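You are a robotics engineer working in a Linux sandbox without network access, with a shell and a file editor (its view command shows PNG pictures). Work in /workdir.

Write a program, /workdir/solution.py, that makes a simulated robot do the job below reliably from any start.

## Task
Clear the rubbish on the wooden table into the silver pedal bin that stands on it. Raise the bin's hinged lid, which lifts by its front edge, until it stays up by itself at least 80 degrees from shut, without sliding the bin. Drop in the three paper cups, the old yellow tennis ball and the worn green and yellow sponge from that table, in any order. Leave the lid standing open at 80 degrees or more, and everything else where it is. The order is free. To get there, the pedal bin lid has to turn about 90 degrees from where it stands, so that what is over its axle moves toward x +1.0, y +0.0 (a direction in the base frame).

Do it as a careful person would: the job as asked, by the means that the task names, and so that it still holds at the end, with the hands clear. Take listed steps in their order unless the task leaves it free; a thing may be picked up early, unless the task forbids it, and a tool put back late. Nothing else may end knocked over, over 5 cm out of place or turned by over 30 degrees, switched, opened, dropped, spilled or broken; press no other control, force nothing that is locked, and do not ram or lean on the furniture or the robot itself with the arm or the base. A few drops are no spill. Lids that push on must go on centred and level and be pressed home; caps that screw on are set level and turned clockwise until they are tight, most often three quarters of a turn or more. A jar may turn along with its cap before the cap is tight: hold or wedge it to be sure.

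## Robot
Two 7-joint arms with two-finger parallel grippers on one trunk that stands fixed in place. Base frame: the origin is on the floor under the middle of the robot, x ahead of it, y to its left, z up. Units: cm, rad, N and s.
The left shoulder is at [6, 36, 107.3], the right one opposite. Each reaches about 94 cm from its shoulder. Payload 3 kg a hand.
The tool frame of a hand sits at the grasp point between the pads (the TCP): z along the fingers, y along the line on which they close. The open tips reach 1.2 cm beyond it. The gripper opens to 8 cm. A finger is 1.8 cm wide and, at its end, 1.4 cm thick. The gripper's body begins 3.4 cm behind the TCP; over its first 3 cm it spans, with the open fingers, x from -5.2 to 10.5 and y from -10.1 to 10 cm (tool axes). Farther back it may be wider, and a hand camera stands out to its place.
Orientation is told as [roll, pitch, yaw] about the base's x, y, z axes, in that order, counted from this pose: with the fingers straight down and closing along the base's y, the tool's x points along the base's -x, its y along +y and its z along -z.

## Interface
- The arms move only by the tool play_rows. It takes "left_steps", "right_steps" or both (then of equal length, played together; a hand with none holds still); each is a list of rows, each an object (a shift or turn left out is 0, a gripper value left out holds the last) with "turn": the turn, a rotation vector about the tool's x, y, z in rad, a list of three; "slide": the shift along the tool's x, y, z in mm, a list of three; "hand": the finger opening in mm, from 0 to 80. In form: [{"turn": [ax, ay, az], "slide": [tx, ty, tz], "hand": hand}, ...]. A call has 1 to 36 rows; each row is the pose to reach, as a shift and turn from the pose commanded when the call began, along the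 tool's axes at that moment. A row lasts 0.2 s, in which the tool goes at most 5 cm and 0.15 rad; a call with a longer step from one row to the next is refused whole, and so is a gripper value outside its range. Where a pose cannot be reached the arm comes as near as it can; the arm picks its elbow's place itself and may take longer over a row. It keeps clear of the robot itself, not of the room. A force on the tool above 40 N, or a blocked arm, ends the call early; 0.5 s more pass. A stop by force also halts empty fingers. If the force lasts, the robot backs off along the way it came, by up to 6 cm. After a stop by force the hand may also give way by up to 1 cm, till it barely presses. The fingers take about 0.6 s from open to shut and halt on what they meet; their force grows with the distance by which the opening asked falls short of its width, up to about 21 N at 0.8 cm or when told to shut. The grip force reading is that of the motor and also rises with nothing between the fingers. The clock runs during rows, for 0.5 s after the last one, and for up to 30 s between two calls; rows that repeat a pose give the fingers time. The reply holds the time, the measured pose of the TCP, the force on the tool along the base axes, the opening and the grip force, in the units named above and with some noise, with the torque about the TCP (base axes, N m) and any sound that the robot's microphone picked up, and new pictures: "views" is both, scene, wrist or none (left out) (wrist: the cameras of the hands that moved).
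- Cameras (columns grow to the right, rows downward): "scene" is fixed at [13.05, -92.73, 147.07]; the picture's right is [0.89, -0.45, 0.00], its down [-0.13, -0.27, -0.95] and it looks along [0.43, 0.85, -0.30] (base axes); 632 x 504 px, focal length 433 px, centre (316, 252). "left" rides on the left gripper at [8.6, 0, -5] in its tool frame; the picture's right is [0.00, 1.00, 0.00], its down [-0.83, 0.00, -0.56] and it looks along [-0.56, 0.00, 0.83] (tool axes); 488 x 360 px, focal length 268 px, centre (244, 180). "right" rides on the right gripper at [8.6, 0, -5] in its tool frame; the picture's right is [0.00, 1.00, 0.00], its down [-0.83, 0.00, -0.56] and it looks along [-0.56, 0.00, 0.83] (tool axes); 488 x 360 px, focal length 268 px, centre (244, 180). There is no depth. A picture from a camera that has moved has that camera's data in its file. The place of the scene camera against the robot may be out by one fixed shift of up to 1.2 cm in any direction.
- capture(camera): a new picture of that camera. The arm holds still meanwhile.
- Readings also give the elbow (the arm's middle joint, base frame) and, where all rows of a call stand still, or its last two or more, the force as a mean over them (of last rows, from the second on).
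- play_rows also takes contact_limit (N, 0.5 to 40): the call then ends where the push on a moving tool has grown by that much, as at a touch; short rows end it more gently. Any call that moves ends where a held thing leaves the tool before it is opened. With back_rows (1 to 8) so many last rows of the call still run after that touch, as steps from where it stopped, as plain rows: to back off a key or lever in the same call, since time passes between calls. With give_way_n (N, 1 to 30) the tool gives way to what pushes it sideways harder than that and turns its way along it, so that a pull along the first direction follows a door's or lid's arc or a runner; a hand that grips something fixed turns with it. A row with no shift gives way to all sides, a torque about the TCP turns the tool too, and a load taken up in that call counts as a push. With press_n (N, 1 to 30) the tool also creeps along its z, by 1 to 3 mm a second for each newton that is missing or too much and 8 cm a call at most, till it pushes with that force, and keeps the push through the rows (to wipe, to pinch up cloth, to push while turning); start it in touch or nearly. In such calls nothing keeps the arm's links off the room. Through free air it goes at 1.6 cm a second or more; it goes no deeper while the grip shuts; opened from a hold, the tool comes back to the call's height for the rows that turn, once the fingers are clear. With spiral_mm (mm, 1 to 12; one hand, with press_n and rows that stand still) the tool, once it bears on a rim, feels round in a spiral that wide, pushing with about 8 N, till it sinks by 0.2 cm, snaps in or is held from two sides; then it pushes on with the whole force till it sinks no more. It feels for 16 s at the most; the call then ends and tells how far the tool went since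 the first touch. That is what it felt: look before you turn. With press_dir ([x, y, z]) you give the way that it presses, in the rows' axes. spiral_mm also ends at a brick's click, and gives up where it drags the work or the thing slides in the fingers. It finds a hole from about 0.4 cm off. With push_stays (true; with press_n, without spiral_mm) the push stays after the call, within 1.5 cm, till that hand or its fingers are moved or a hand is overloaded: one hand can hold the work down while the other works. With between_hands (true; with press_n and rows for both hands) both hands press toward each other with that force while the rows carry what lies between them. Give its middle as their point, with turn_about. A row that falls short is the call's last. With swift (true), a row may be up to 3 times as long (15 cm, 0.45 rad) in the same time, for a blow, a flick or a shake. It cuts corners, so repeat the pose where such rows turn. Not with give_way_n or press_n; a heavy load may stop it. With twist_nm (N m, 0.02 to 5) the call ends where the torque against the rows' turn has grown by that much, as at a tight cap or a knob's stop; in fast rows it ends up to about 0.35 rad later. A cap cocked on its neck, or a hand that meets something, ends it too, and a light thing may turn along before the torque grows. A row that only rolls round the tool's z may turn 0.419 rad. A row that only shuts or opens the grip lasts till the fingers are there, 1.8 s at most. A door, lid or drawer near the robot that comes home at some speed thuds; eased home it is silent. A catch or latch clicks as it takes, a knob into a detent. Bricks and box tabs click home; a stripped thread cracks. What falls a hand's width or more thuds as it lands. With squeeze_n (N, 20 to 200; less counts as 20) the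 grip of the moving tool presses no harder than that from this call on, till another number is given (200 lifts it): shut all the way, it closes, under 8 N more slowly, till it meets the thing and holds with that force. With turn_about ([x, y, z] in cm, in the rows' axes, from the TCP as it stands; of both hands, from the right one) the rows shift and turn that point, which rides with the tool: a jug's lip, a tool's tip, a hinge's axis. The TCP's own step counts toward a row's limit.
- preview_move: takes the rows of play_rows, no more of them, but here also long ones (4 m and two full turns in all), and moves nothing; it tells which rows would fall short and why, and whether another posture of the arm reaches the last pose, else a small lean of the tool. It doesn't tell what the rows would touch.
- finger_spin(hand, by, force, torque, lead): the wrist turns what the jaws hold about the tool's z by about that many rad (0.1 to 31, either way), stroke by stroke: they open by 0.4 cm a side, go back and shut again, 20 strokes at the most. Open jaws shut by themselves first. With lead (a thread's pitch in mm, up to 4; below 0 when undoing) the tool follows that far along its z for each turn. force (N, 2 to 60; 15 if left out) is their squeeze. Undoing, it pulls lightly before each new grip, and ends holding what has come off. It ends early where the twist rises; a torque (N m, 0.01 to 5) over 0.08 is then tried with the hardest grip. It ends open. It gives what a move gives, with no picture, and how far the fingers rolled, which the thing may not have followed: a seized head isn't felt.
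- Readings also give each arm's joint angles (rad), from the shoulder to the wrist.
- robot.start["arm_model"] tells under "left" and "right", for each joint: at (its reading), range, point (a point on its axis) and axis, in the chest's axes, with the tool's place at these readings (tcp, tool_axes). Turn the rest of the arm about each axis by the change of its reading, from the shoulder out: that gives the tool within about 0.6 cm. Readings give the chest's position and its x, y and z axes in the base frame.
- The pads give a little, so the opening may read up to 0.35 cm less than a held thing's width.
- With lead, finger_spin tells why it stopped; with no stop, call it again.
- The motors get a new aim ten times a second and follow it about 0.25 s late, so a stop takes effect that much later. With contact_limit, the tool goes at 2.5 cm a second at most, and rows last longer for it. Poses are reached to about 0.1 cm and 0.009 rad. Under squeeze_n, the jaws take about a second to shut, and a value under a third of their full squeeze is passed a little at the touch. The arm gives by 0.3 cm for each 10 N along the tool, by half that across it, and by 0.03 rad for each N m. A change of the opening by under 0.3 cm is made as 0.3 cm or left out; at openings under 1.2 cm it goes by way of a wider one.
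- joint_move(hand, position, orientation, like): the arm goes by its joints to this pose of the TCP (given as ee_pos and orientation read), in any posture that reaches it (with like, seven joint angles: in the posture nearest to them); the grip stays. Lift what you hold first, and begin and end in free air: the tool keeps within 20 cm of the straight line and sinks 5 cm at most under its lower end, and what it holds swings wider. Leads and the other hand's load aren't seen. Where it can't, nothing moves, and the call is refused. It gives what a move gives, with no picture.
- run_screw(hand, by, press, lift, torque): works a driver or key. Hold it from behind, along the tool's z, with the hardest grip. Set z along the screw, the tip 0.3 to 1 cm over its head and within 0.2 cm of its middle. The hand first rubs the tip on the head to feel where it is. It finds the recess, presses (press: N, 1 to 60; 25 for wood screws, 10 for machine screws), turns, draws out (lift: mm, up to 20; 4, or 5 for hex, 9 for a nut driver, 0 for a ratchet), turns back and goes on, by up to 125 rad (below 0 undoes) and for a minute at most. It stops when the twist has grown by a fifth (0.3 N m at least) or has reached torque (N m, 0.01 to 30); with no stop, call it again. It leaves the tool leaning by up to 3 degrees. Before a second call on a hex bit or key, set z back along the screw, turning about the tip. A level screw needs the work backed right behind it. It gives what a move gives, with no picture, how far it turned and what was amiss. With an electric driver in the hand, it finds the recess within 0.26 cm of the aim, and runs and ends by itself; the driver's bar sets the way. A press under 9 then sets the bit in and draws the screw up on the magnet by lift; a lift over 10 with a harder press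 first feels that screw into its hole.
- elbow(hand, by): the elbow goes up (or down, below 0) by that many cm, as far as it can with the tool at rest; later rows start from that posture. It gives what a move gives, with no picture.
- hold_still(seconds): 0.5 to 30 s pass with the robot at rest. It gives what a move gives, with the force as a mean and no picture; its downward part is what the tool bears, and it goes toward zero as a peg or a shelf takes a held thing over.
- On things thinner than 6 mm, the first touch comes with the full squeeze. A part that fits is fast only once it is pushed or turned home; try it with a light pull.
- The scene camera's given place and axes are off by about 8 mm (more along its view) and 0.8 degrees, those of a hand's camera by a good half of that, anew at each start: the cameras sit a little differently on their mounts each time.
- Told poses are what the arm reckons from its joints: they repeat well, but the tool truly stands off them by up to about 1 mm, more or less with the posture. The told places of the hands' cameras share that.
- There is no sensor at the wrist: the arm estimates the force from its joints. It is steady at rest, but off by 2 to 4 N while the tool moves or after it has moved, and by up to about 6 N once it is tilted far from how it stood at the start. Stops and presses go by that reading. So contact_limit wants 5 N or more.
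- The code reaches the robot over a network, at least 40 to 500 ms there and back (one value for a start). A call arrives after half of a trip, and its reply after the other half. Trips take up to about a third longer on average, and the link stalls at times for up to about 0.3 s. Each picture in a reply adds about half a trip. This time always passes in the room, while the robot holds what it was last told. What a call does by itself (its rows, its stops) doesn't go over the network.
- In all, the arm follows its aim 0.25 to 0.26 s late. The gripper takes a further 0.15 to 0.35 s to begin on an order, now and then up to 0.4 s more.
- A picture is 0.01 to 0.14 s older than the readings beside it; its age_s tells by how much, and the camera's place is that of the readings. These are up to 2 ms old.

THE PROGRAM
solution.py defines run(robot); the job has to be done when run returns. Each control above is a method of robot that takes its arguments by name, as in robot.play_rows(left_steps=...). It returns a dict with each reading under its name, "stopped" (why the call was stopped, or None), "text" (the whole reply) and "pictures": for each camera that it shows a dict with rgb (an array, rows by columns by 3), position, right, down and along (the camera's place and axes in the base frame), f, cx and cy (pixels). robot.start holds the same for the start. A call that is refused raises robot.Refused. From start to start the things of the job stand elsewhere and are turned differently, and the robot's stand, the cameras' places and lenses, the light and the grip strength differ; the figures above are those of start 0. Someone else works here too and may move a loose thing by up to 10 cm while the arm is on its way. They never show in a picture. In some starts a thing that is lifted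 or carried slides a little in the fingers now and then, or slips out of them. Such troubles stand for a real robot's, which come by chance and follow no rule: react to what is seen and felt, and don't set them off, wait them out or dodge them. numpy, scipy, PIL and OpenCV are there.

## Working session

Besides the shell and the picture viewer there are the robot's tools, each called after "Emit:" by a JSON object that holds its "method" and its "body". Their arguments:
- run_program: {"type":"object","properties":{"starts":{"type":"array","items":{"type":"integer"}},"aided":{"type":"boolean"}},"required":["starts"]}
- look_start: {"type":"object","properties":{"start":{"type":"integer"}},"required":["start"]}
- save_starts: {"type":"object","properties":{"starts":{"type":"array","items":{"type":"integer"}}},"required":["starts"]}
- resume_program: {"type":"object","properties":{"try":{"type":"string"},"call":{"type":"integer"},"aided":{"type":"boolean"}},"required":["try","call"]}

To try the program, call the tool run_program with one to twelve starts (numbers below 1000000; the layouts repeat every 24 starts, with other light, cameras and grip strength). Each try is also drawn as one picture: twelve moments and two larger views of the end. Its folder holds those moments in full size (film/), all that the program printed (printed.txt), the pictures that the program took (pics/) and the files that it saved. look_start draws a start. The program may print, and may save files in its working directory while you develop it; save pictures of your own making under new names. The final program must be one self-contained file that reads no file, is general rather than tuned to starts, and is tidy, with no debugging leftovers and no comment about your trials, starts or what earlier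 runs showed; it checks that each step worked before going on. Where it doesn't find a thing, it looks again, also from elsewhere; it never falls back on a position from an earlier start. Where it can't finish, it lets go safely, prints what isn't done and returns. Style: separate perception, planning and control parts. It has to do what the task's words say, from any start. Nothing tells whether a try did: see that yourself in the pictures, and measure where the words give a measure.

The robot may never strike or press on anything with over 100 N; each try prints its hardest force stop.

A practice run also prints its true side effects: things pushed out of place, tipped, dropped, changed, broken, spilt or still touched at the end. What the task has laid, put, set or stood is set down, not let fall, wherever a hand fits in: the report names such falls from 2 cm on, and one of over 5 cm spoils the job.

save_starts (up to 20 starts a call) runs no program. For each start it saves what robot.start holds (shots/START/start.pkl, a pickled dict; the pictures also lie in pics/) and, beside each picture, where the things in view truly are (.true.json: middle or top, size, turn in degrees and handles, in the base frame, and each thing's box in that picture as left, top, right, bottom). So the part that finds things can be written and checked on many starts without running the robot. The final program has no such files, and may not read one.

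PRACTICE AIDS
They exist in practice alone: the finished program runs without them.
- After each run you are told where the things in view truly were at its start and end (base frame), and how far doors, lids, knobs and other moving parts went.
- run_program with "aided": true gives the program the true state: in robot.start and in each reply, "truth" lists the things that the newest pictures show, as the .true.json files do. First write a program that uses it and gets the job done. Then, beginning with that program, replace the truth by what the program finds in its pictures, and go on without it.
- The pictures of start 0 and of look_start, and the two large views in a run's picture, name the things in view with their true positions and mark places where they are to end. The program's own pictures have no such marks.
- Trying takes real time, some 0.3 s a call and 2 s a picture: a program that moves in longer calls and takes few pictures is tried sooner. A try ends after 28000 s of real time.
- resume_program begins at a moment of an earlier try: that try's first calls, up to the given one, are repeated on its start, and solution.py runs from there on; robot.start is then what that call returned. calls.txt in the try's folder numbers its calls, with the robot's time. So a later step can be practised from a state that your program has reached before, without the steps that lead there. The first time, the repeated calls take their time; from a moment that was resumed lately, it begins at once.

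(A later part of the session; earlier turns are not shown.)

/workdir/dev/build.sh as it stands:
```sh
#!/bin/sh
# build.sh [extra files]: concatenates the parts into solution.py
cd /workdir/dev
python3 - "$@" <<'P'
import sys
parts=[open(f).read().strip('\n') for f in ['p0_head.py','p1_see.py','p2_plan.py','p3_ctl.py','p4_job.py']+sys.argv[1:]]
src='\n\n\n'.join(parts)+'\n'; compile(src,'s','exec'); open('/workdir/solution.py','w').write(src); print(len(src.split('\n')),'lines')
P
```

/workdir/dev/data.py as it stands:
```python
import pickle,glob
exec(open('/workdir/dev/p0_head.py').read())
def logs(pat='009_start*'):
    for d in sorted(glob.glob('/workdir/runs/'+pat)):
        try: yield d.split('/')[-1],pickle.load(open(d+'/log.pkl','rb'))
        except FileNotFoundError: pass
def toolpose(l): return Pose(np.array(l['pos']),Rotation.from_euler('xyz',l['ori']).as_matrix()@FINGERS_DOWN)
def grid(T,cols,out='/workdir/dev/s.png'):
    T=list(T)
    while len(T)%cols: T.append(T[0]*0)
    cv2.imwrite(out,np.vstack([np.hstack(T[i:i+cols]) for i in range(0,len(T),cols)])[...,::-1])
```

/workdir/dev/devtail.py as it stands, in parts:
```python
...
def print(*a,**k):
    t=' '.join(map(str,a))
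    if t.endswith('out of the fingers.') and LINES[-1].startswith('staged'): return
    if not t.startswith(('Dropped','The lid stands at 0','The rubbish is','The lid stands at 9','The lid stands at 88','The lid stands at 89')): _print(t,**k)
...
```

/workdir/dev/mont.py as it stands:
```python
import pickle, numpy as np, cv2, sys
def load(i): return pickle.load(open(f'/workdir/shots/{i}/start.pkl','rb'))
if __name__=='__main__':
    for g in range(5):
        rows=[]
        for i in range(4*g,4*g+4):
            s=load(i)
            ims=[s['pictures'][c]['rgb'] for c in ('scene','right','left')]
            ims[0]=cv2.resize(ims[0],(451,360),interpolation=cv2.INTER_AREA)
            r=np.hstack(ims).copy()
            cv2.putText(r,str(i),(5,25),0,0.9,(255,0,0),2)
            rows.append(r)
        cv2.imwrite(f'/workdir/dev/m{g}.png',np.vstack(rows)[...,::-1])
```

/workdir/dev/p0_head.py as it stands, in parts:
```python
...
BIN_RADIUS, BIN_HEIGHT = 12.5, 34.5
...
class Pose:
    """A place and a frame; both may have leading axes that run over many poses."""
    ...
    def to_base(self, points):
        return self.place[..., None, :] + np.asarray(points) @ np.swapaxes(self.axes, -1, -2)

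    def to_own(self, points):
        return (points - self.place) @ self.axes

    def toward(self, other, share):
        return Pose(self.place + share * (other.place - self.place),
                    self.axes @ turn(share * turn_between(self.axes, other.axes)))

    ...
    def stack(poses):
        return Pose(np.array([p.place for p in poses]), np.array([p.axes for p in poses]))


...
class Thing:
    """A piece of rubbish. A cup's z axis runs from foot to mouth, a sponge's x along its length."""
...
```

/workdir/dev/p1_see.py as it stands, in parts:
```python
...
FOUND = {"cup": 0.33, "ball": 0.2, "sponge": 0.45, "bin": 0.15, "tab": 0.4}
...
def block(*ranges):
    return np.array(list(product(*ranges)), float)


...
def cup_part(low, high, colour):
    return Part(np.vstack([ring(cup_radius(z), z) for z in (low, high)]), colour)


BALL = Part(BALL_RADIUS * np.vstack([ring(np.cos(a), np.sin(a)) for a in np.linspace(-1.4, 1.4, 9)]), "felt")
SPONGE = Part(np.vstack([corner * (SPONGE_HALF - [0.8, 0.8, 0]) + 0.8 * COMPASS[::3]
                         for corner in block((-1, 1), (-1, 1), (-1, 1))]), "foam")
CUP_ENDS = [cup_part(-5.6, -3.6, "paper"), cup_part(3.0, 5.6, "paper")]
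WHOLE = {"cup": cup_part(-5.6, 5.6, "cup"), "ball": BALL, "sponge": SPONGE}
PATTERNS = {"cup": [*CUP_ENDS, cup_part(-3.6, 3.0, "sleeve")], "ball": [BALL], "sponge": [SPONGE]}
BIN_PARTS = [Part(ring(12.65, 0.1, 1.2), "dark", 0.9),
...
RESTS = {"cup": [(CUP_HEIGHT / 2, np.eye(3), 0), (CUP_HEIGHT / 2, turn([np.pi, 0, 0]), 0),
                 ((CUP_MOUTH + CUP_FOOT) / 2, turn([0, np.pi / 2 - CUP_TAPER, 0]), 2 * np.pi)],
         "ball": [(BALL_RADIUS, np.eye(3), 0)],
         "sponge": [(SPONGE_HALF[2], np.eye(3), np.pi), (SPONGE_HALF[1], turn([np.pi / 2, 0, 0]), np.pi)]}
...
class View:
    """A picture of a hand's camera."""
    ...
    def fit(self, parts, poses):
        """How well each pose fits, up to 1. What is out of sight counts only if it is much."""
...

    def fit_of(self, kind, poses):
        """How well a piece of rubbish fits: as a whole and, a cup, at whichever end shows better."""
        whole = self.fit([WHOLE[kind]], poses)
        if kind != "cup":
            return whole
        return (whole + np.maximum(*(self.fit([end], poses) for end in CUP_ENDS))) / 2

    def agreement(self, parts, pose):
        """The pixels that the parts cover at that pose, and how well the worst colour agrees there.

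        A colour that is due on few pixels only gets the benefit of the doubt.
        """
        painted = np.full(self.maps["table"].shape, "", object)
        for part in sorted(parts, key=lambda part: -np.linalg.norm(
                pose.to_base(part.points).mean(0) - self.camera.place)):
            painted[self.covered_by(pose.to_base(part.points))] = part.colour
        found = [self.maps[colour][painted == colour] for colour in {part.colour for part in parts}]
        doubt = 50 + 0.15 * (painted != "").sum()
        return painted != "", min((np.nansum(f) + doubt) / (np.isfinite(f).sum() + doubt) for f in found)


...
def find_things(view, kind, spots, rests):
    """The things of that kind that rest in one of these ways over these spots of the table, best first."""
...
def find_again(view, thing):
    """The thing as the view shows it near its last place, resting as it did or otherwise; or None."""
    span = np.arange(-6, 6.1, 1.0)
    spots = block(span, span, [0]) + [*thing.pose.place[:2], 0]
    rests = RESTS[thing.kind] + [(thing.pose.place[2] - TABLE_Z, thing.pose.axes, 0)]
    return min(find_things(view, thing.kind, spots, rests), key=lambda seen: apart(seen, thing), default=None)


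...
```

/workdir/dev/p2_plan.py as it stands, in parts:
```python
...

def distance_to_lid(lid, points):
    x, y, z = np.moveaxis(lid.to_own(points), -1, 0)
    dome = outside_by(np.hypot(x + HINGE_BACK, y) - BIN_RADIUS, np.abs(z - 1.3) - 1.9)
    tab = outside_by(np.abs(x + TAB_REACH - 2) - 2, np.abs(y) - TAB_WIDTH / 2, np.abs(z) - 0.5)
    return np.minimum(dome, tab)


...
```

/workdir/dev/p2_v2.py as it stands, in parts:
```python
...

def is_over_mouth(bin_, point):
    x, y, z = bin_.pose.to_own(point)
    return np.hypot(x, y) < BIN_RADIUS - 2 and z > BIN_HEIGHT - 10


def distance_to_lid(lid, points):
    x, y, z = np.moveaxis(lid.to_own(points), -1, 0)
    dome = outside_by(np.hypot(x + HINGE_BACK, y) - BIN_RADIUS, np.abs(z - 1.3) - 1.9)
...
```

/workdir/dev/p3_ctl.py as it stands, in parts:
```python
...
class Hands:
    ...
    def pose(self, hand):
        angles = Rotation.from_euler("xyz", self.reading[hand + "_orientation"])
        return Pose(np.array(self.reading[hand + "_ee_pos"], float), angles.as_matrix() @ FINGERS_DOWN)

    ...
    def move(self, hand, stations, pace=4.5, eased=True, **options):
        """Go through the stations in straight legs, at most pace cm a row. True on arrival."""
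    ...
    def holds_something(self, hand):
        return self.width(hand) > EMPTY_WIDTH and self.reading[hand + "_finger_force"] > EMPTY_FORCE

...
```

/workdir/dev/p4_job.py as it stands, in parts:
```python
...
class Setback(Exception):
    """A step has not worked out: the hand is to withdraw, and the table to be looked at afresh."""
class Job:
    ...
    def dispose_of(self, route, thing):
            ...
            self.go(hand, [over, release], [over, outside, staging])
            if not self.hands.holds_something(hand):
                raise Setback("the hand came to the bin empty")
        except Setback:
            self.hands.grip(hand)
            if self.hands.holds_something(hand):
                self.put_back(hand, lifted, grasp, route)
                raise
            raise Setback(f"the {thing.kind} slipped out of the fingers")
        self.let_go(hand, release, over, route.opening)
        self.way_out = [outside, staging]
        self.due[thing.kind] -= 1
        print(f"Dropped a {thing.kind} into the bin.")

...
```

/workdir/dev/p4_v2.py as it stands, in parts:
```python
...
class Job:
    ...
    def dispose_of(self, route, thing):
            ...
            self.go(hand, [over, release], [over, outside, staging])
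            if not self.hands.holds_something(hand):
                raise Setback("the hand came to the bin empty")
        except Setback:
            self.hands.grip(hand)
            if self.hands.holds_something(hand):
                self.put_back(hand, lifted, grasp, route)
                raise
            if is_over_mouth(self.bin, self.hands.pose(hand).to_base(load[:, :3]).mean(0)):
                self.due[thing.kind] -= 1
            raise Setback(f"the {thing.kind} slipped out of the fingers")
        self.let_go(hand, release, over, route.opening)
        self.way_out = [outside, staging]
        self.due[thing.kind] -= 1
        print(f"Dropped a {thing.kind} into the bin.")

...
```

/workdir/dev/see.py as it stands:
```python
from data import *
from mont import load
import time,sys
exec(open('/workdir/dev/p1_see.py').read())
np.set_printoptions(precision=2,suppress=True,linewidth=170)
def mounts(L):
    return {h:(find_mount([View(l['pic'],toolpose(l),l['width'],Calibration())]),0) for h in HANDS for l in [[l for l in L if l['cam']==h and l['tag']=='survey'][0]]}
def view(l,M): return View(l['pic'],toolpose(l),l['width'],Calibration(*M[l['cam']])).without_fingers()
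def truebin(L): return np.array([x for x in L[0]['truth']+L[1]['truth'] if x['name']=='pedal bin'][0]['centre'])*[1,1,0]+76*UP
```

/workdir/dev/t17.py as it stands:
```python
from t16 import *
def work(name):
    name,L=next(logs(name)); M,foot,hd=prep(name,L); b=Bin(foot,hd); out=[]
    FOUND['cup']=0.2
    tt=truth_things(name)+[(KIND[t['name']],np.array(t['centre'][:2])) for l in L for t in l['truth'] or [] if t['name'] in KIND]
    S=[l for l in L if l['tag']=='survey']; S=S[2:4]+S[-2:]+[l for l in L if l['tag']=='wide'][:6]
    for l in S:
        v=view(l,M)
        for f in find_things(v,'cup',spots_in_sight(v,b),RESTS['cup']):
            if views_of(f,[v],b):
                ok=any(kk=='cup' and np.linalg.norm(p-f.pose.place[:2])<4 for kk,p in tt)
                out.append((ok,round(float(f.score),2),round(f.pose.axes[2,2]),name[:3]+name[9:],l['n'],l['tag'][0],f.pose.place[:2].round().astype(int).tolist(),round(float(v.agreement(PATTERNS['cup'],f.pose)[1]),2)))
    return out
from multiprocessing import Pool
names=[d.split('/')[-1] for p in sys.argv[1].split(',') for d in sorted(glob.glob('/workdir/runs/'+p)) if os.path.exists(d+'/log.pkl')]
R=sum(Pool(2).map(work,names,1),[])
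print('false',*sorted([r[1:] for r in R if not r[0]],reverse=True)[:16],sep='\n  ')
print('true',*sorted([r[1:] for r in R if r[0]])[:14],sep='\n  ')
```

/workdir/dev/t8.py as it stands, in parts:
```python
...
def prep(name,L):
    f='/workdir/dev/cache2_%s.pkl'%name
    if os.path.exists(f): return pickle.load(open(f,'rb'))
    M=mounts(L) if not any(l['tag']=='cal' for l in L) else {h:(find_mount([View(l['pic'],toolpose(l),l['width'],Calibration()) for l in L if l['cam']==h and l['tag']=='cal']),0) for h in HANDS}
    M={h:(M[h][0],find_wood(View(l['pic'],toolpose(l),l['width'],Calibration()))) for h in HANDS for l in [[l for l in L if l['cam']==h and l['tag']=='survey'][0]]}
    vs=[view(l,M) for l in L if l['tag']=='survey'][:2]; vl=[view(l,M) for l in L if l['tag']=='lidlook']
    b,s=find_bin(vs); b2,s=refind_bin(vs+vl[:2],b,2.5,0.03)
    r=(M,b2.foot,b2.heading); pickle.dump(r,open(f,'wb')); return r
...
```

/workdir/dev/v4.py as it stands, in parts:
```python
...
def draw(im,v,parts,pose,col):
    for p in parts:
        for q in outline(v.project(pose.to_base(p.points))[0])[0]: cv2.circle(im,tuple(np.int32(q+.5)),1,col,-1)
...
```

Emit:
{"method": "run_program", "body": {"starts": [96,97,98,99,100,101,102,103,104,105,106,107], "aided": false}}

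```text
start 96: the program ran to its end; ended at 602 s after 241 calls; force stops 0; side effects: none; picture: runs/022_start96/film.png
truly, at the start (base frame, cm): pedal bin lid middle [74.9, -10.0, 112.3], turned to -0.0 degrees (shut 0.0, open 94.0); paper cup middle [65.1, -37.1, 81.6], turned -116.0 degrees; pedal bin middle [75.0, -10.0, 93.2], turned -90.0 degrees; paper cup middle [60.1, 23.6, 81.6], turned 112.0 degrees; paper cup middle [79.7, -35.8, 81.6], turned -142.0 degrees; tennis ball middle [78.4, 22.4, 79.3], turned 37.0 degrees; sponge middle [47.1, 26.5, 77.6]
truly, at the end (base frame, cm): pedal bin lid middle [88.9, -10.0, 123.5], turned to 89.8 degrees (shut 0.0, open 94.0); pedal bin middle [75.0, -10.0, 93.2], turned -90.0 degrees; paper cup middle [82.2, -8.4, 90.3], turned 93.0 degrees
truly, parts that move: pedal bin lid turns from 0 (shut) to 94 (open) degrees: -0 at the start, -0 to 89.8 on the way, 89.8 at the end; pedal turns from 0 (shut) to 6 (open) degrees: -0 at the start, -0 to -0 on the way, -0 at the end; table box left latch turns from 0 (shut) to 150 (open) degrees: 148 at the start, 148 to 148 on the way, 148 at the end; table box carry handle turns from 0 (shut) to 92 (open) degrees: -0 at the start, -0 to -0 on the way, -0 at the end
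   [67 play_rows] stopped in row 5 (right hand): the held thing left the tool; the commanded pose is now the  ['cup [60.2 23.7] up1.0 s0.67/0.75 d0.8 right c0.9 n64 tilt11 o4.5']
Setback: the cup slipped out of the fingers.
   cup [48.2 25.2] up0.1 s0.76/0.67 d0.4 right c1.8 n93 tilt10 o8.0
   [95 play_rows] stopped in row 7 (right hand): the held thing left the tool; the commanded pose is now the  ['cup [48.2 25.2] up0.1 s0.76/0.67 d0.4 right c1.8 n93 tilt10 o8.0']
Setback: the cup slipped out of the fingers.
   [126 play_rows] stopped in row 7 (right hand): the held thing left the tool; the commanded pose is now the  ['cup [ 65.2 -36.9] up1.0 s0.76/0.67 d0.4 right c0.7 n124 tilt5 o4.5']
Setback: the cup slipped out of the fingers.
   cup [48.  24.9] up0.1 s0.72/0.47 d0.1 left c3.5 n221 tilt22 o8.0

start 97: the program ran to its end; ended at 361 s after 147 calls; force stops 0; side effects: none; picture: runs/022_start97/film.png
truly, at the start (base frame, cm): pedal bin lid middle [64.9, 10.0, 112.3], turned to -0.0 degrees (shut 0.0, open 94.0); paper cup middle [70.5, -18.7, 81.6], turned 103.0 degrees; pedal bin middle [65.0, 10.0, 93.2], turned -90.0 degrees; paper cup middle [72.9, 37.2, 81.6], turned 85.0 degrees; paper cup middle [83.8, -1.3, 81.6], turned 84.0 degrees; tennis ball middle [84.6, 35.8, 79.3], turned 122.0 degrees; sponge middle [36.2, 23.2, 77.6]
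truly, at the end (base frame, cm): pedal bin lid middle [79.0, 10.0, 123.5], turned to 90.2 degrees (shut 0.0, open 94.0); pedal bin middle [65.0, 10.0, 93.2], turned -90.0 degrees
truly, parts that move: pedal bin lid turns from 0 (shut) to 94 (open) degrees: -0 at the start, -0 to 90.2 on the way, 90.2 at the end; pedal turns from 0 (shut) to 6 (open) degrees: -0 at the start, -0 to -0 on the way, -0 at the end; table box left latch turns from 0 (shut) to 150 (open) degrees: 148 at the start, 148 to 148 on the way, 148 at the end; table box carry handle turns from 0 (shut) to 92 (open) degrees: -0 at the start, -0 to -0 on the way, -0 at the end
   cup [83.9 -1.3] up1.0 s0.79/0.41 d1.3 right c5.5 n105 tilt50 o4.5

start 98: the program ran to its end; ended at 353 s after 146 calls; force stops 0; side effects: none; picture: runs/022_start98/film.png
truly, at the start (base frame, cm): pedal bin lid middle [59.9, -15.0, 112.3], turned to -0.0 degrees (shut 0.0, open 94.0); paper cup middle [51.0, -34.0, 81.6], turned -11.0 degrees; pedal bin middle [60.0, -15.0, 93.2], turned -90.0 degrees; paper cup middle [49.3, 12.9, 81.6], turned -114.0 degrees; paper cup middle [84.0, -34.6, 81.6], turned -9.0 degrees; tennis ball middle [72.4, 7.6, 79.3], turned -105.0 degrees; sponge middle [32.9, 12.4, 77.6]
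truly, at the end (base frame, cm): pedal bin lid middle [73.9, -15.0, 123.5], turned to 89.9 degrees (shut 0.0, open 94.0); pedal bin middle [60.0, -15.0, 93.2], turned -90.0 degrees; paper cup middle [54.8, -13.4, 98.6], turned -24.0 degrees
truly, parts that move: pedal bin lid turns from 0 (shut) to 94 (open) degrees: -0 at the start, -0 to 89.9 on the way, 89.9 at the end; pedal turns from 0 (shut) to 6 (open) degrees: -0 at the start, -0 to -0 on the way, -0 at the end; table box left latch turns from 0 (shut) to 150 (open) degrees: 148 at the start, 148 to 148 on the way, 148 at the end; table box carry handle turns from 0 (shut) to 92 (open) degrees: -0 at the start, -0 to -0 on the way, -0 at the end

start 99: the program ran to its end; ended at 332 s after 146 calls; force stops 0; side effects: none; picture: runs/022_start99/film.png
truly, at the start (base frame, cm): pedal bin lid middle [64.9, -5.0, 112.3], turned to -0.0 degrees (shut 0.0, open 94.0); paper cup middle [50.8, -29.8, 81.6], turned -111.0 degrees; pedal bin middle [65.0, -5.0, 93.2], turned -90.0 degrees; paper cup middle [51.3, 20.8, 81.6], turned -161.0 degrees; paper cup middle [84.8, -32.5, 81.6], turned -25.0 degrees; tennis ball middle [66.3, 27.5, 79.3], turned -3.0 degrees; sponge middle [33.7, 2.9, 77.6]
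truly, at the end (base frame, cm): pedal bin lid middle [78.8, -5.0, 123.5], turned to 89.3 degrees (shut 0.0, open 94.0); pedal bin middle [65.0, -5.0, 93.2], turned -90.0 degrees
truly, parts that move: pedal bin lid turns from 0 (shut) to 94 (open) degrees: -0 at the start, -0 to 89.3 on the way, 89.3 at the end; pedal turns from 0 (shut) to 6 (open) degrees: -0 at the start, -0 to -0 on the way, -0 at the end; table box left latch turns from 0 (shut) to 150 (open) degrees: 148 at the start, 148 to 148 on the way, 148 at the end; table box carry handle turns from 0 (shut) to 92 (open) degrees: -0 at the start, -0 to -0 on the way, -0 at the end

start 100: the program ran to its end; ended at 367 s after 149 calls; force stops 0; side effects: none; picture: runs/022_start100/film.png
truly, at the start (base frame, cm): pedal bin lid middle [64.9, 5.0, 112.3], turned to -0.0 degrees (shut 0.0, open 94.0); paper cup middle [54.2, -26.0, 81.6], turned 162.0 degrees; pedal bin middle [65.0, 5.0, 93.2], turned -90.0 degrees; paper cup middle [52.4, 35.5, 81.6], turned -88.0 degrees; paper cup middle [84.4, -21.2, 81.6], turned 134.0 degrees; tennis ball middle [85.3, 35.9, 79.3], turned -8.0 degrees; sponge middle [31.3, 34.8, 77.6]
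truly, at the end (base frame, cm): pedal bin lid middle [78.7, 5.0, 123.5], turned to 89.1 degrees (shut 0.0, open 94.0); pedal bin middle [65.0, 5.0, 93.2], turned -90.0 degrees
truly, parts that move: pedal bin lid turns from 0 (shut) to 94 (open) degrees: -0 at the start, -0 to 89.1 on the way, 89.1 at the end; pedal turns from 0 (shut) to 6 (open) degrees: -0 at the start, -0 to -0 on the way, -0 at the end; table box left latch turns from 0 (shut) to 150 (open) degrees: 148 at the start, 148 to 148 on the way, 148 at the end; table box right latch turns from 0 (shut) to 150 (open) degrees: 148 at the start, 148 to 148 on the way, 148 at the end; table box carry handle turns from 0 (shut) to 92 (open) degrees: -0 at the start, -0 to -0 on the way, -0 at the end
The lid stands at 86 degrees.

start 101: the program ran to its end; ended at 402 s after 147 calls; force stops 0; side effects: none; picture: runs/022_start101/film.png
truly, at the start (base frame, cm): pedal bin lid middle [69.9, -5.0, 112.3], turned to -0.0 degrees (shut 0.0, open 94.0); paper cup middle [56.7, -30.5, 81.6], turned -176.0 degrees; pedal bin middle [70.0, -5.0, 93.2], turned -90.0 degrees; paper cup middle [61.2, 23.6, 81.6], turned 20.0 degrees; paper cup middle [85.6, -32.6, 81.6], turned -120.0 degrees; tennis ball middle [87.4, 16.1, 79.3], turned -64.0 degrees; sponge middle [38.2, -9.7, 77.6]
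truly, at the end (base frame, cm): pedal bin lid middle [83.7, -5.0, 123.5], turned to 89.0 degrees (shut 0.0, open 94.0); pedal bin middle [70.0, -5.0, 93.2], turned -90.0 degrees
truly, parts that move: pedal bin lid turns from 0 (shut) to 94 (open) degrees: -0 at the start, -0 to 89 on the way, 89 at the end; pedal turns from 0 (shut) to 6 (open) degrees: -0 at the start, -0 to -0 on the way, -0 at the end; table box left latch turns from 0 (shut) to 150 (open) degrees: 148 at the start, 148 to 148 on the way, 148 at the end; table box carry handle turns from 0 (shut) to 92 (open) degrees: -0 at the start, -0 to -0 on the way, -0 at the end

start 102: the program ran to its end; ended at 355 s after 145 calls; force stops 0; side effects: none; picture: runs/022_start102/film.png
truly, at the start (base frame, cm): pedal bin lid middle [69.9, 10.0, 112.3], turned to -0.0 degrees (shut 0.0, open 94.0); paper cup middle [61.2, -10.7, 81.6], turned 87.0 degrees; pedal bin middle [70.0, 10.0, 93.2], turned -90.0 degrees; paper cup middle [55.6, 40.3, 81.6], turned -175.0 degrees; paper cup middle [83.8, -9.9, 81.6], turned 150.0 degrees; tennis ball middle [84.0, 29.1, 79.3], turned 72.0 degrees; sponge middle [38.9, 24.5, 77.6]
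truly, at the end (base frame, cm): pedal bin lid middle [83.7, 10.0, 123.5], turned to 89.1 degrees (shut 0.0, open 94.0); pedal bin middle [70.0, 10.0, 93.2], turned -90.0 degrees
truly, parts that move: pedal bin lid turns from 0 (shut) to 94 (open) degrees: -0 at the start, -0 to 89.1 on the way, 89.1 at the end; pedal turns from 0 (shut) to 6 (open) degrees: -0 at the start, -0 to -0 on the way, -0 at the end; table box left latch turns from 0 (shut) to 150 (open) degrees: 148 at the start, 148 to 148 on the way, 148 at the end; table box carry handle turns from 0 (shut) to 92 (open) degrees: -0 at the start, -0 to -0 on the way, -0 at the end

start 103: the program ran to its end; ended at 354 s after 149 calls; force stops 0; side effects: none; picture: runs/022_start103/film.png
truly, at the start (base frame, cm): pedal bin lid middle [59.9, -5.0, 112.3], turned to -0.0 degrees (shut 0.0, open 94.0); paper cup middle [54.8, -27.4, 81.6], turned -2.0 degrees; pedal bin middle [60.0, -5.0, 93.2], turned -90.0 degrees; paper cup middle [50.6, 27.3, 81.6], turned -18.0 degrees; paper cup middle [76.2, -28.5, 81.6], turned 117.0 degrees; tennis ball middle [75.1, 13.4, 79.3], turned -92.0 degrees; sponge middle [37.7, 2.4, 77.6]
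truly, at the end (base frame, cm): pedal bin lid middle [73.7, -5.0, 123.5], turned to 89.1 degrees (shut 0.0, open 94.0); pedal bin middle [60.0, -5.0, 93.2], turned -90.0 degrees
truly, parts that move: pedal bin lid turns from 0 (shut) to 94 (open) degrees: -0 at the start, -0 to 89.1 on the way, 89.1 at the end; pedal turns from 0 (shut) to 6 (open) degrees: -0 at the start, -0 to -0 on the way, -0 at the end; table box left latch turns from 0 (shut) to 150 (open) degrees: 148 at the start, 148 to 148 on the way, 148 at the end; table box carry handle turns from 0 (shut) to 92 (open) degrees: -0 at the start, -0 to -0 on the way, -0 at the end

start 104: the program ran to its end; ended at 383 s after 151 calls; force stops 0; side effects: none; picture: runs/022_start104/film.png
truly, at the start (base frame, cm): pedal bin lid middle [64.9, 0.0, 112.3], turned to -0.0 degrees (shut 0.0, open 94.0); paper cup middle [54.4, -20.9, 81.6], turned 121.0 degrees; pedal bin middle [65.0, 0.0, 93.2], turned -90.0 degrees; paper cup middle [55.2, 21.5, 81.6], turned -80.0 degrees; paper cup middle [75.3, -22.3, 81.6], turned 50.0 degrees; tennis ball middle [66.8, 18.3, 79.3], turned -86.0 degrees; sponge middle [33.4, 19.1, 77.6]
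truly, at the end (base frame, cm): pedal bin lid middle [78.7, 0.0, 123.5], turned to 88.9 degrees (shut 0.0, open 94.0); pedal bin middle [65.0, 0.0, 93.2], turned -90.0 degrees
truly, parts that move: pedal bin lid turns from 0 (shut) to 94 (open) degrees: -0 at the start, -0 to 88.9 on the way, 88.9 at the end; pedal turns from 0 (shut) to 6 (open) degrees: -0 at the start, -0 to -0 on the way, -0 at the end; table box left latch turns from 0 (shut) to 150 (open) degrees: 148 at the start, 148 to 148 on the way, 148 at the end; table box carry handle turns from 0 (shut) to 92 (open) degrees: -0 at the start, -0 to -0 on the way, -0 at the end
The lid stands at 86 degrees.
The lid stands at 87 degrees.

start 105: the program ran to its end; ended at 387 s after 147 calls; force stops 0; side effects: none; picture: runs/022_start105/film.png
truly, at the start (base frame, cm): pedal bin lid middle [69.9, 5.0, 112.3], turned to -0.0 degrees (shut 0.0, open 94.0); paper cup middle [56.9, -24.0, 81.6], turned -20.0 degrees; pedal bin middle [70.0, 5.0, 93.2], turned -90.0 degrees; paper cup middle [57.9, 40.6, 81.6], turned 59.0 degrees; paper cup middle [84.6, -22.2, 81.6], turned 19.0 degrees; tennis ball middle [78.0, 38.7, 79.3], turned 71.0 degrees; sponge middle [38.3, 27.8, 77.6]
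truly, at the end (base frame, cm): pedal bin lid middle [83.9, 5.0, 123.5], turned to 89.8 degrees (shut 0.0, open 94.0); pedal bin middle [70.0, 5.0, 93.2], turned -90.0 degrees
truly, parts that move: pedal bin lid turns from 0 (shut) to 94 (open) degrees: -0 at the start, -0 to 89.8 on the way, 89.8 at the end; pedal turns from 0 (shut) to 6 (open) degrees: -0 at the start, -0 to -0 on the way, -0 at the end; table box left latch turns from 0 (shut) to 150 (open) degrees: 148 at the start, 148 to 148 on the way, 148 at the end; table box carry handle turns from 0 (shut) to 92 (open) degrees: -0 at the start, -0 to -0 on the way, -0 at the end

start 106: the program ran to its end; ended at 347 s after 149 calls; force stops 0; side effects: none; picture: runs/022_start106/film.png
truly, at the start (base frame, cm): pedal bin lid middle [59.9, -5.0, 112.3], turned to -0.0 degrees (shut 0.0, open 94.0); paper cup middle [46.2, -29.5, 81.6], turned -91.0 degrees; pedal bin middle [60.0, -5.0, 93.2], turned -90.0 degrees; paper cup middle [60.3, 26.6, 81.6], turned -148.0 degrees; paper cup middle [85.4, -34.0, 81.6], turned 159.0 degrees; tennis ball middle [81.1, 14.8, 79.3], turned -125.0 degrees; sponge middle [29.1, 2.4, 77.6]
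truly, at the end (base frame, cm): pedal bin lid middle [73.8, -5.0, 123.5], turned to 89.4 degrees (shut 0.0, open 94.0); pedal bin middle [60.0, -5.0, 93.2], turned -90.0 degrees; paper cup middle [61.0, -2.6, 91.5], turned 171.0 degrees
truly, parts that move: pedal bin lid turns from 0 (shut) to 94 (open) degrees: -0 at the start, -0 to 89.4 on the way, 89.4 at the end; pedal turns from 0 (shut) to 6 (open) degrees: -0 at the start, -0 to -0 on the way, -0 at the end; table box left latch turns from 0 (shut) to 150 (open) degrees: 148 at the start, 148 to 148 on the way, 148 at the end; table box carry handle turns from 0 (shut) to 92 (open) degrees: -0 at the start, -0 to -0 on the way, -0 at the end
   cup [ 85.5 -34. ] up1.0 s0.72/0.38 d0.8 right c2.5 n129 tilt30 o4.5

start 107: the program ran to its end; ended at 417 s after 178 calls; force stops 0; side effects: none; picture: runs/022_start107/film.png
truly, at the start (base frame, cm): pedal bin lid middle [59.9, -5.0, 112.3], turned to -0.0 degrees (shut 0.0, open 94.0); paper cup middle [51.7, -25.2, 81.6], turned -25.0 degrees; pedal bin middle [60.0, -5.0, 93.2], turned -90.0 degrees; paper cup middle [52.2, 15.3, 81.6], turned -13.0 degrees; paper cup middle [67.0, -28.6, 81.6], turned -29.0 degrees; tennis ball middle [46.3, 31.6, 79.3], turned 18.0 degrees; sponge middle [28.9, -0.1, 77.6]
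truly, at the end (base frame, cm): pedal bin lid middle [73.7, -5.0, 123.5], turned to 89.2 degrees (shut 0.0, open 94.0); pedal bin middle [60.0, -5.0, 93.2], turned -90.0 degrees
truly, parts that move: pedal bin lid turns from 0 (shut) to 94 (open) degrees: -0 at the start, -0 to 89.2 on the way, 89.2 at the end; pedal turns from 0 (shut) to 6 (open) degrees: -0 at the start, -0 to -0 on the way, -0 at the end; table box left latch turns from 0 (shut) to 150 (open) degrees: 148 at the start, 148 to 148 on the way, 148 at the end; table box carry handle turns from 0 (shut) to 92 (open) degrees: -0 at the start, -0 to -0 on the way, -0 at the end
   [70 play_rows] stopped in row 5 (right hand): the held thing left the tool; the commanded pose is now the  ['ball [46.4 31.4] up1.0 s0.79/0.86 d0.4 right c0.9 n65 tilt10 o8.0']
Setback: the ball slipped out of the fingers.
Not done: a ball is no longer on the table but was not seen to go into the bin.
```

```bash
cd /workdir/dev; sed -n 68,72p ../runs/022_start107/rd.txt | cut -d' ' -f1-4,10-; python3 - <<'P'
exec(open('t8.py').read().split("if __name__")[0])
T=[]
for s,ns in (('022_start97',(102,104)),('022_start106',(126,128)),('022_start96',(218,220))):
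    name,L=next(logs(s)); M,foot,hd=prep(name,L)
    for n in ns:
        l=[l for l in L if l['n']==n][0]; v=view(l,M); im=l['pic']['rgb'].copy(); m=v.maps
        c={'022_start97':[83.8,-1.3],'022_start106':[85.4,-34],'022_start96':[48,24.9]}[s]
        f=find_again(v,Thing('cup',Pose(np.array([*c,81.6]),np.eye(3))))
        print(s,n,f.pose.place,round(f.score,2),[float(v.fit([q],f.pose).round(2)) for q in [WHOLE['cup']]+CUP_ENDS],round(v.agreement(PATTERNS['cup'],f.pose)[1],2))
        draw(im,v,[WHOLE['cup'],CUP_ENDS[1]],f.pose,(255,0,0))
        ev=np.nan_to_num(np.stack([m['sleeve'],0*m['felt'],m['paper']],-1))*255+np.nan_to_num(m['table'])[...,None]*50
        T+=[im,np.clip(ev,0,255).astype(np.uint8)]
grid(T,4)
P
```

```text
68 play_rows t156.1  36.  142.3] w8.01 f0.0 R [ 35.5  13.9 124.5] w4.34 f33.2 
69 play_rows t158.8  36.  142.3] w8.01 f0.0 R [ 50.8  -9.4 118.6] w4.29 f30.9 
70 play_rows t160.4  36.  142.3] w8.01 f0.1 R [ 58.5  -4.8 113.8] w0.39 f0.0 thud
71 play_rows t161.4  36.  142.3] w8.01 f0.0 R [ 58.5  -4.8 113.8] w0.00 f26.2 
72 play_rows t165.2  36.  142.3] w8.01 f0.1 R [ 35.5  13.9 124.5] w0.00 f27.0 
022_start97 102 [84.   -1.05 81.6 ] 0.78 [0.82, 0.01, 0.87] 0.93
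022_start97 104 [83.93 -1.3  81.6 ] 0.41 [0.5, 0.02, 0.4] 0.92
022_start106 126 [ 85.54 -33.89  81.6 ] 0.52 [0.55, -0.25, 0.56] 0.95
022_start106 128 [ 85.55 -34.    81.6 ] 0.38 [0.42, -0.1, 0.42] 0.89
022_start96 218 [48.07 24.84 79.72] 0.65 [0.91, 0.69, 0.27] 0.82
022_start96 220 [48.74 24.67 79.72] 0.37 [0.79, 0.5, 0.22] 0.58
```

View /workdir/dev/s.png

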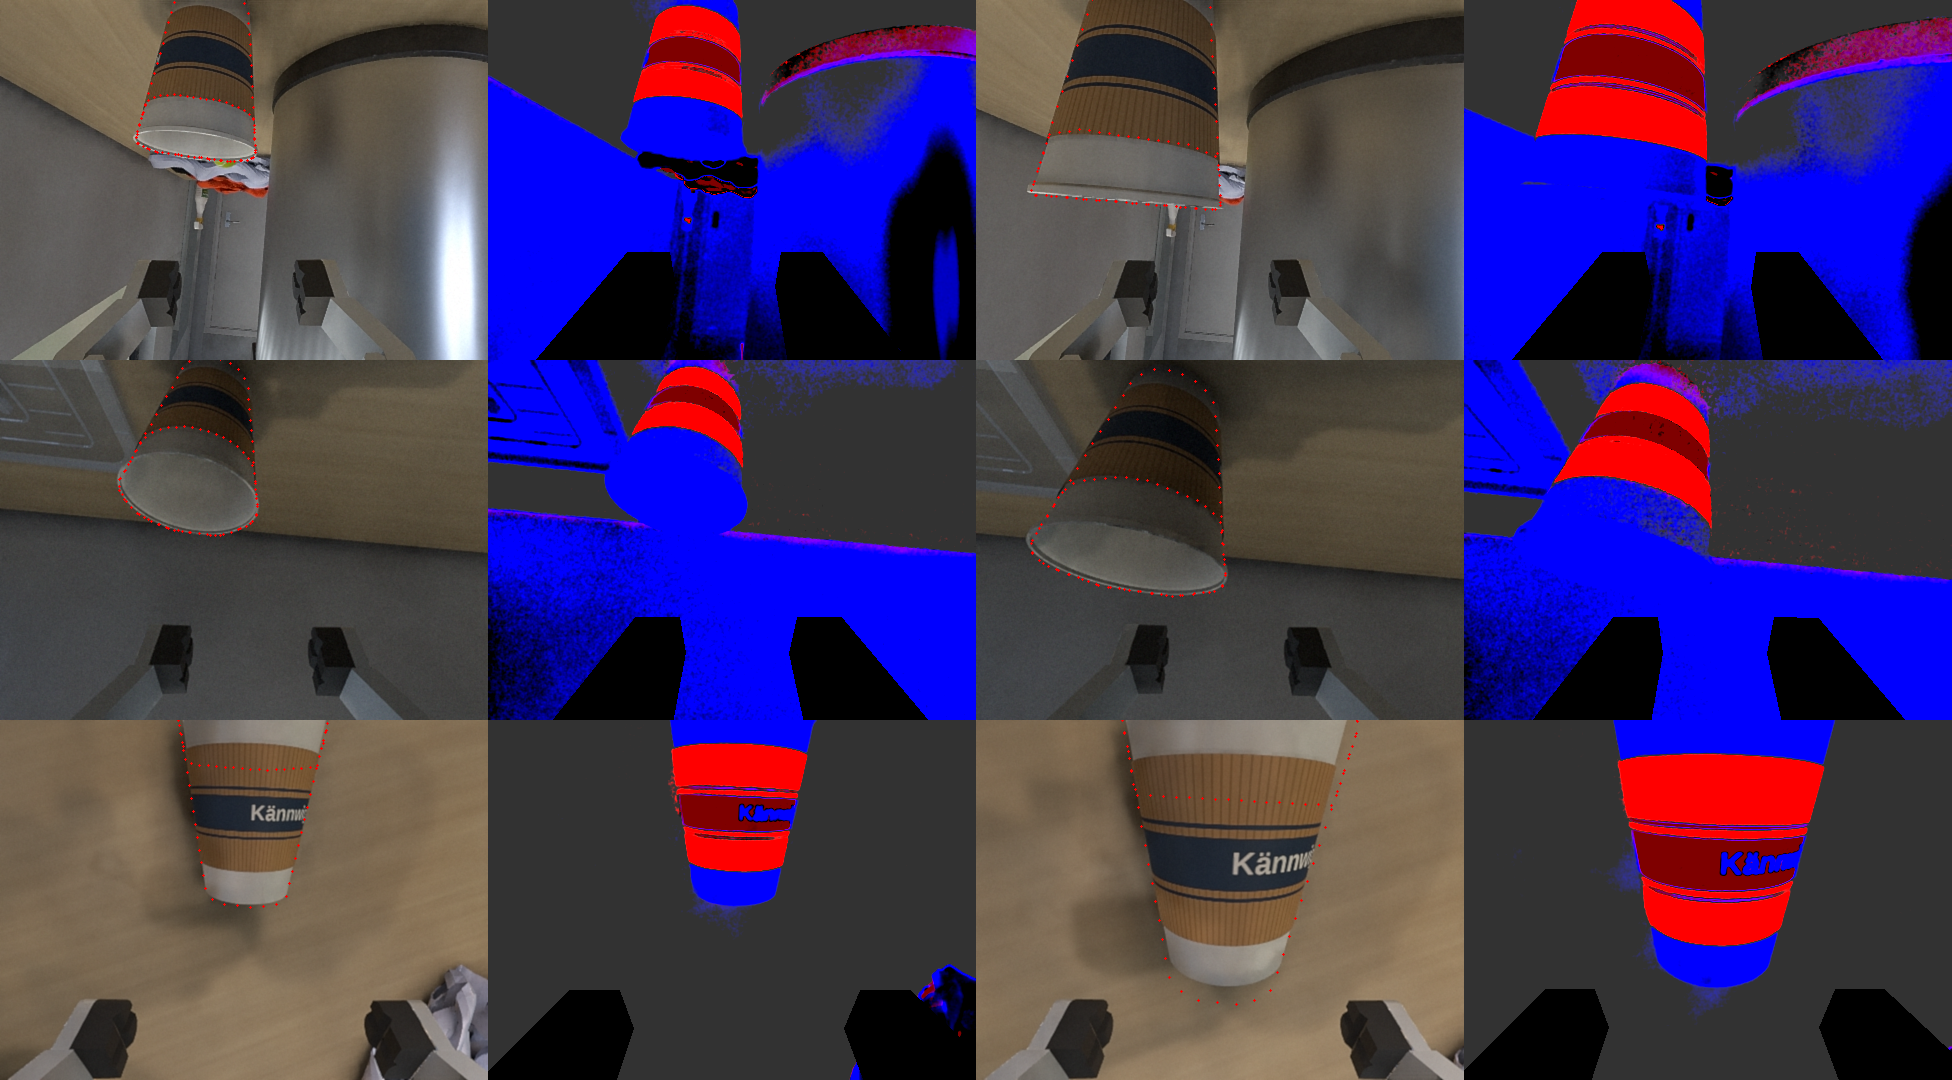

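```bash
cd /workdir/dev; cat > t18.py <<'P'
# close looks: error and score by variant
from t16 import *
def variant(mode):
    def fit_of(self,kind,poses):
        whole=self.fit([WHOLE[kind]],poses)
        if kind!='cup': return whole
        f=np.array([self.fit([p],poses) for p in PATTERNS['cup'][:2 if mode==0 else 3]])
        if mode<2: return (whole+f.max(0))/2
        return (whole+np.maximum(f[0],f[1])+.5*f[2])/2
    return fit_of
def work(name):
    name,L=next(logs(name)); M,foot,hd=prep(name,L); out=[]; FOUND['cup']=.15
    extra={'022_start97':{102:[83.8,-1.3,81.6],104:[83.8,-1.3,81.6]},'022_start106':{126:[85.4,-34,81.6],128:[85.4,-34,81.6]},'022_start96':{218:[48.1,24.9,79.7],220:[48.1,24.9,79.7]}}.get(name,{})
    for l in [l for l in L if l['tag']=='look']:
        tp=toolpose(l); c=tp.place+10*tp.axes[:,2]
        tt=[(np.array(t['centre']),t['tilt']) for t in l['truth'] or [] if t['name']=='paper cup' and np.linalg.norm(np.array(t['centre'])-c)<11 and not 10<t['tilt']<75]
        if l['n'] in extra: tt=[(np.array(extra[l['n']]),0 if extra[l['n']][2]>81 else 82)]
        if not tt: continue
        v=view(l,M); p,tilt=tt[0]; r=[]
        span=np.arange(-6,6.1); sp=block(span,span,[0])+[*p[:2].round(),0]
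        for m in range(3):
            View.fit_of=variant(m); f=min(find_things(v,'cup',sp,RESTS['cup']),key=lambda f:np.linalg.norm(f.pose.place-p),default=None)
            r.append((f.score,np.linalg.norm(f.pose.place-p)+9*(abs(np.degrees(np.arccos(np.clip(f.pose.axes[2,2],-1,1)))-tilt)>20)) if f else (0,9))
        out.append((name,l['n'],np.array(r)))
    return out
if __name__=='__main__':
    from multiprocessing import Pool
    names=[d.split('/')[-1] for p in sys.argv[1].split(',') for d in sorted(glob.glob('/workdir/runs/'+p)) if os.path.exists(d+'/log.pkl')]
    R=sum(Pool(2).map(work,names,1),[]); A=np.array([r[2] for r in R]); print(len(R))
    for m in range(3): print(m,'score',np.percentile(A[:,m,0],[0,3,10,50]),'err',np.percentile(A[:,m,1],[50,90,97,100]))
    for r in R:
        if r[2][:,1].max()>.6 or r[2][:,0].min()<.5: print(r[0],r[1],r[2].T.ravel())
P
time OMP_NUM_THREADS=1 python3 t18.py '016_*,020_*,022_start9[67],022_start106'
```

```text
153
0 score [0.33 0.45 0.58 0.77] err [0.17 0.31 0.43 1.16]
1 score [0.33 0.52 0.6  0.77] err [0.17 0.31 0.44 1.16]
2 score [0.42 0.57 0.64 0.81] err [0.17 0.3  0.37 1.16]
016_start27 96 [0.33 0.33 0.61 0.75 0.75 0.13]
020_start58 141 [0.37 0.37 0.42 1.16 1.16 1.16]
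020_start58 263 [0.48 0.48 0.57 0.03 0.03 0.04]
022_start96 220 [0.38 0.64 0.59 0.65 0.46 0.11]
022_start97 104 [0.42 0.51 0.54 0.14 0.34 0.13]
022_start106 128 [0.38 0.39 0.46 0.14 0.19 0.18]
real	4m4.850s
user	7m51.508s
sys	0m2.245s
```

```bash
cd /workdir/dev; python3 - <<'P'
s=open('p1_see.py').read()
a=s.index('    def fit_of'); b=s.index('    def agreement')
s=s[:a]+'''    def fit_of(self, kind, poses):
        """How well a piece of rubbish fits. Of a cup's white ends, one may be hidden behind the other."""
        whole = self.fit([WHOLE[kind]], poses)
        if kind != "cup":
            return whole
        foot, sleeve, mouth = (self.fit([band], poses) for band in BANDS[kind])
        return (whole + np.maximum(foot, mouth) + sleeve / 2) / 2

'''+s[b:]
s=s.replace('''CUP_ENDS = [cup_part(-5.6, -3.6, "paper"), cup_part(3.0, 5.6, "paper")]
''','')
s=s.replace('''PATTERNS = {"cup": [*CUP_ENDS, cup_part(-3.6, 3.0, "sleeve")], "ball": [BALL], "sponge": [SPONGE]}''','''BANDS = {"cup": [cup_part(-5.6, -3.6, "paper"), cup_part(-3.6, 3.0, "sleeve"), cup_part(3.0, 5.6, "paper")],
         "ball": [BALL], "sponge": [SPONGE]}''').replace('PATTERNS','BANDS')
open('p1_see.py','w').write(s)
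P
echo "PATTERNS=BANDS" >> see.py; time OMP_NUM_THREADS=1 python3 t17.py '015_*,016_*,020_*,022_*'
```

```text
false
  (0.41, 1, '02058', 65, 'w', [53, -47], 0.95)
  (0.41, 1, '01631', 227, 'w', [53, -47], 0.94)
  (0.37, 1, '022107', 89, 'w', [53, -47], 0.92)
  (0.37, 1, '02059', 68, 'w', [52, -47], 0.9)
  (0.35, 1, '01518', 126, 'w', [46, 16], 0.67)
  (0.33, 1, '02296', 85, 'w', [32, -34], 0.75)
  (0.32, 1, '01626', 253, 'w', [45, -16], 0.58)
  (0.31, 1, '02049', 53, 'w', [50, 11], 0.61)
  (0.3, 0, '02049', 18, 's', [83, -66], 0.45)
  (0.3, -1, '02296', 78, 'w', [30, 28], 0.64)
  (0.3, -1, '02296', 74, 'w', [23, 11], 0.67)
  (0.29, 1, '022107', 85, 'w', [46, -6], 0.57)
  (0.29, 1, '02058', 61, 'w', [46, -6], 0.55)
  (0.29, 1, '02057', 57, 'w', [56, 6], 0.56)
  (0.29, 0, '02057', 66, 'w', [88, -71], 0.46)
  (0.29, 0, '02054', 238, 's', [89, -67], 0.44)
true
  (0.26, 1, '01631', 227, 'w', [36, 5], 0.45)
  (0.3, 1, '01631', 347, 's', [37, 4], 0.53)
  (0.34, 1, '02059', 68, 'w', [51, -25], 0.56)
  (0.39, 1, '02061', 66, 'w', [62, -26], 0.52)
  (0.4, 1, '02061', 64, 'w', [62, -26], 0.6)
  (0.41, 0, '01631', 220, 'w', [36, 7], 0.7)
  (0.42, 1, '01631', 223, 'w', [37, 5], 0.62)
  (0.44, 1, '02061', 18, 's', [62, -26], 0.63)
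  (0.45, 1, '0151', 17, 's', [72, -19], 0.85)
  (0.47, 1, '01517', 18, 's', [48, -22], 0.65)
  (0.47, 1, '02054', 58, 'w', [61, -12], 0.78)
  (0.47, 1, '02059', 18, 's', [52, -25], 0.62)
  (0.48, 1, '01628', 17, 's', [52, 35], 0.65)
  (0.48, 1, '02048', 64, 'w', [66, -37], 0.66)
real	6m5.078s
user	11m44.548s
sys	0m10.977s
```

```bash
cd /workdir/dev; python3 - <<'P'
s=open('p2_plan.py').read()
s=s.replace('''def distance_to_lid(''','''def is_over_mouth(bin_, point):
    """Whether what falls from that point drops into the bin well clear of its rim."""
    x, y, z = bin_.pose.to_own(point)
    return np.hypot(x, y) < BIN_RADIUS / 2 and z > BIN_HEIGHT / 2


def distance_to_lid(''')
open('p2_plan.py','w').write(s)
s=open('p4_job.py').read()
s=s.replace('''            raise Setback(f"the {thing.kind} slipped out of the fingers")
''','''            if is_over_mouth(self.bin, self.hands.pose(hand).to_base(load[:, :3]).mean(0)):
                self.due[thing.kind] -= 1
            raise Setback(f"the {thing.kind} slipped out of the fingers")
''')
open('p4_job.py','w').write(s)
P
cat > putback.py <<'P'
import random,time as _t
random.seed(_t.time())
PLAN={'cup':[1,0,1],'ball':[1],'sponge':[1]}; STATE={'k':None}
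_go=Job.go
def go(self,hand,stations,way_out,**o):
    if STATE['k'] is not None and self.hands.holds_something(hand):
        if STATE['k']==0:
            STATE['k']=None; self.way_out=way_out
            self.hands.move(hand,[self.hands.pose(hand).toward(stations[0],random.uniform(.3,1))])
            raise Setback('staged stop at %s'%self.hands.pose(hand).place.round())
        STATE['k']-=1
    _go(self,hand,stations,way_out,**o)
Job.go=go
_d=Job.dispose_of
def d(self,route,thing):
    STATE['k']=random.choice([0,1,2,3]) if PLAN[thing.kind] and PLAN[thing.kind].pop(0) else None
    _d(self,route,thing)
Job.dispose_of=d
P
./build.sh devtail.py putback.py
```

```text
1384 lines
```

Emit:
{"method": "run_program", "body": {"starts": [73,85], "aided": true}}

```text
start 73: the program ran to its end; ended at 887 s after 301 calls; force stops 0; side effects: none; picture: runs/023_start73/film.png
truly, at the start (base frame, cm): pedal bin lid middle [64.9, 10.0, 112.3], turned to -0.0 degrees (shut 0.0, open 94.0); paper cup middle [70.5, -18.7, 81.6], turned 103.0 degrees; pedal bin middle [65.0, 10.0, 93.2], turned -90.0 degrees; paper cup middle [72.9, 37.2, 81.6], turned 85.0 degrees; paper cup middle [83.8, -1.3, 81.6], turned 84.0 degrees; tennis ball middle [84.6, 35.8, 79.3], turned 122.0 degrees; sponge middle [36.2, 23.2, 77.6]
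truly, at the end (base frame, cm): pedal bin lid middle [78.9, 9.9, 123.5], turned to 89.5 degrees (shut 0.0, open 94.0); pedal bin middle [65.1, 9.9, 93.2], turned -90.0 degrees; paper cup middle [68.5, 14.1, 92.4], turned 83.0 degrees
truly, parts that move: pedal bin lid turns from 0 (shut) to 94 (open) degrees: -0 at the start, -0 to 89.5 on the way, 89.5 at the end; pedal turns from 0 (shut) to 6 (open) degrees: -0 at the start, -0 to -0 on the way, -0 at the end; table box left latch turns from 0 (shut) to 150 (open) degrees: 148 at the start, 148 to 148 on the way, 148 at the end; table box carry handle turns from 0 (shut) to 92 (open) degrees: -0 at the start, -0 to -0 on the way, -0 at the end
Setback: staged stop at [ 32.  16. 123.].
   [81 play_rows] stopped in row 2 (right hand): the force on the tool changed by as much as was asked; the   ['cup [ 70.5 -18.3] up1.0 s0.81/0.67 d0.6 right c1.2 n75 tilt5 o4.5']
Setback: staged stop at [ 63. -21. 122.].
   [139 play_rows] stopped in row 2 (left hand): the force on the tool changed by as much as was asked; the c  ['cup [72.9 37.2] up1.0 s0.75/0.87 d0.7 left c4.4 n132 tilt30 o4.5']
Setback: staged stop at [ 57.  26. 125.].
   [208 play_rows] stopped in row 2 (left hand): the arm was blocked; the commanded pose is now the measured  ['the left forearm leant on something, up to 20 N'] ['sponge [36.  23.5] up1.0 s0.86/0.98 d0.1 left c2.2 n189 tilt20 o8.0']
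Setback: the left hand did not get where it was sent.
Setback: there is too little room at the ball.

start 85: the program ran to its end; ended at 789 s after 280 calls; force stops 0; side effects: none; picture: runs/023_start85/film.png
truly, at the start (base frame, cm): pedal bin lid middle [74.9, 5.0, 112.3], turned to -0.0 degrees (shut 0.0, open 94.0); paper cup middle [61.5, -26.2, 81.6], turned -25.0 degrees; pedal bin middle [75.0, 5.0, 93.2], turned -90.0 degrees; paper cup middle [87.4, 28.7, 81.6], turned 47.0 degrees; paper cup middle [76.0, -21.3, 81.6], turned -119.0 degrees; tennis ball middle [61.4, 41.0, 79.3], turned 49.0 degrees; sponge middle [53.8, 11.8, 77.6]
truly, at the end (base frame, cm): pedal bin lid middle [88.9, 5.0, 123.5], turned to 89.8 degrees (shut 0.0, open 94.0); pedal bin middle [75.0, 5.0, 93.2], turned -90.0 degrees
truly, parts that move: pedal bin lid turns from 0 (shut) to 94 (open) degrees: -0 at the start, -0 to 89.8 on the way, 89.8 at the end; pedal turns from 0 (shut) to 6 (open) degrees: -0 at the start, -0 to -0 on the way, -0 at the end; table box left latch turns from 0 (shut) to 150 (open) degrees: 148 at the start, 148 to 148 on the way, 148 at the end; table box right latch turns from 0 (shut) to 150 (open) degrees: 148 at the start, 148 to 148 on the way, 148 at the end; table box carry handle turns from 0 (shut) to 92 (open) degrees: -0 at the start, -0 to -0 on the way, -0 at the end
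   sponge [53.8 11.6] up1.0 s0.91/0.83 d0.7 right c11.0 n42 tilt20 o8.0
Setback: staged stop at [ 68.   1. 119.].
Setback: staged stop at [ 73.   5. 119.].
   [118 play_rows] stopped in row 2 (left hand): the force on the tool changed by as much as was asked; the c  ['cup [ 61.4 -26.1] up1.0 s0.70/0.66 d0.6 left c1.2 n112 tilt21 o4.5']
Setback: staged stop at [ 45. -12. 120.].
Setback: the cup is not where it was seen before.
   sponge [54.1 11.8] up1.0 s0.91/0.99 d0.7 left c12.8 n238 tilt20 o8.0
```

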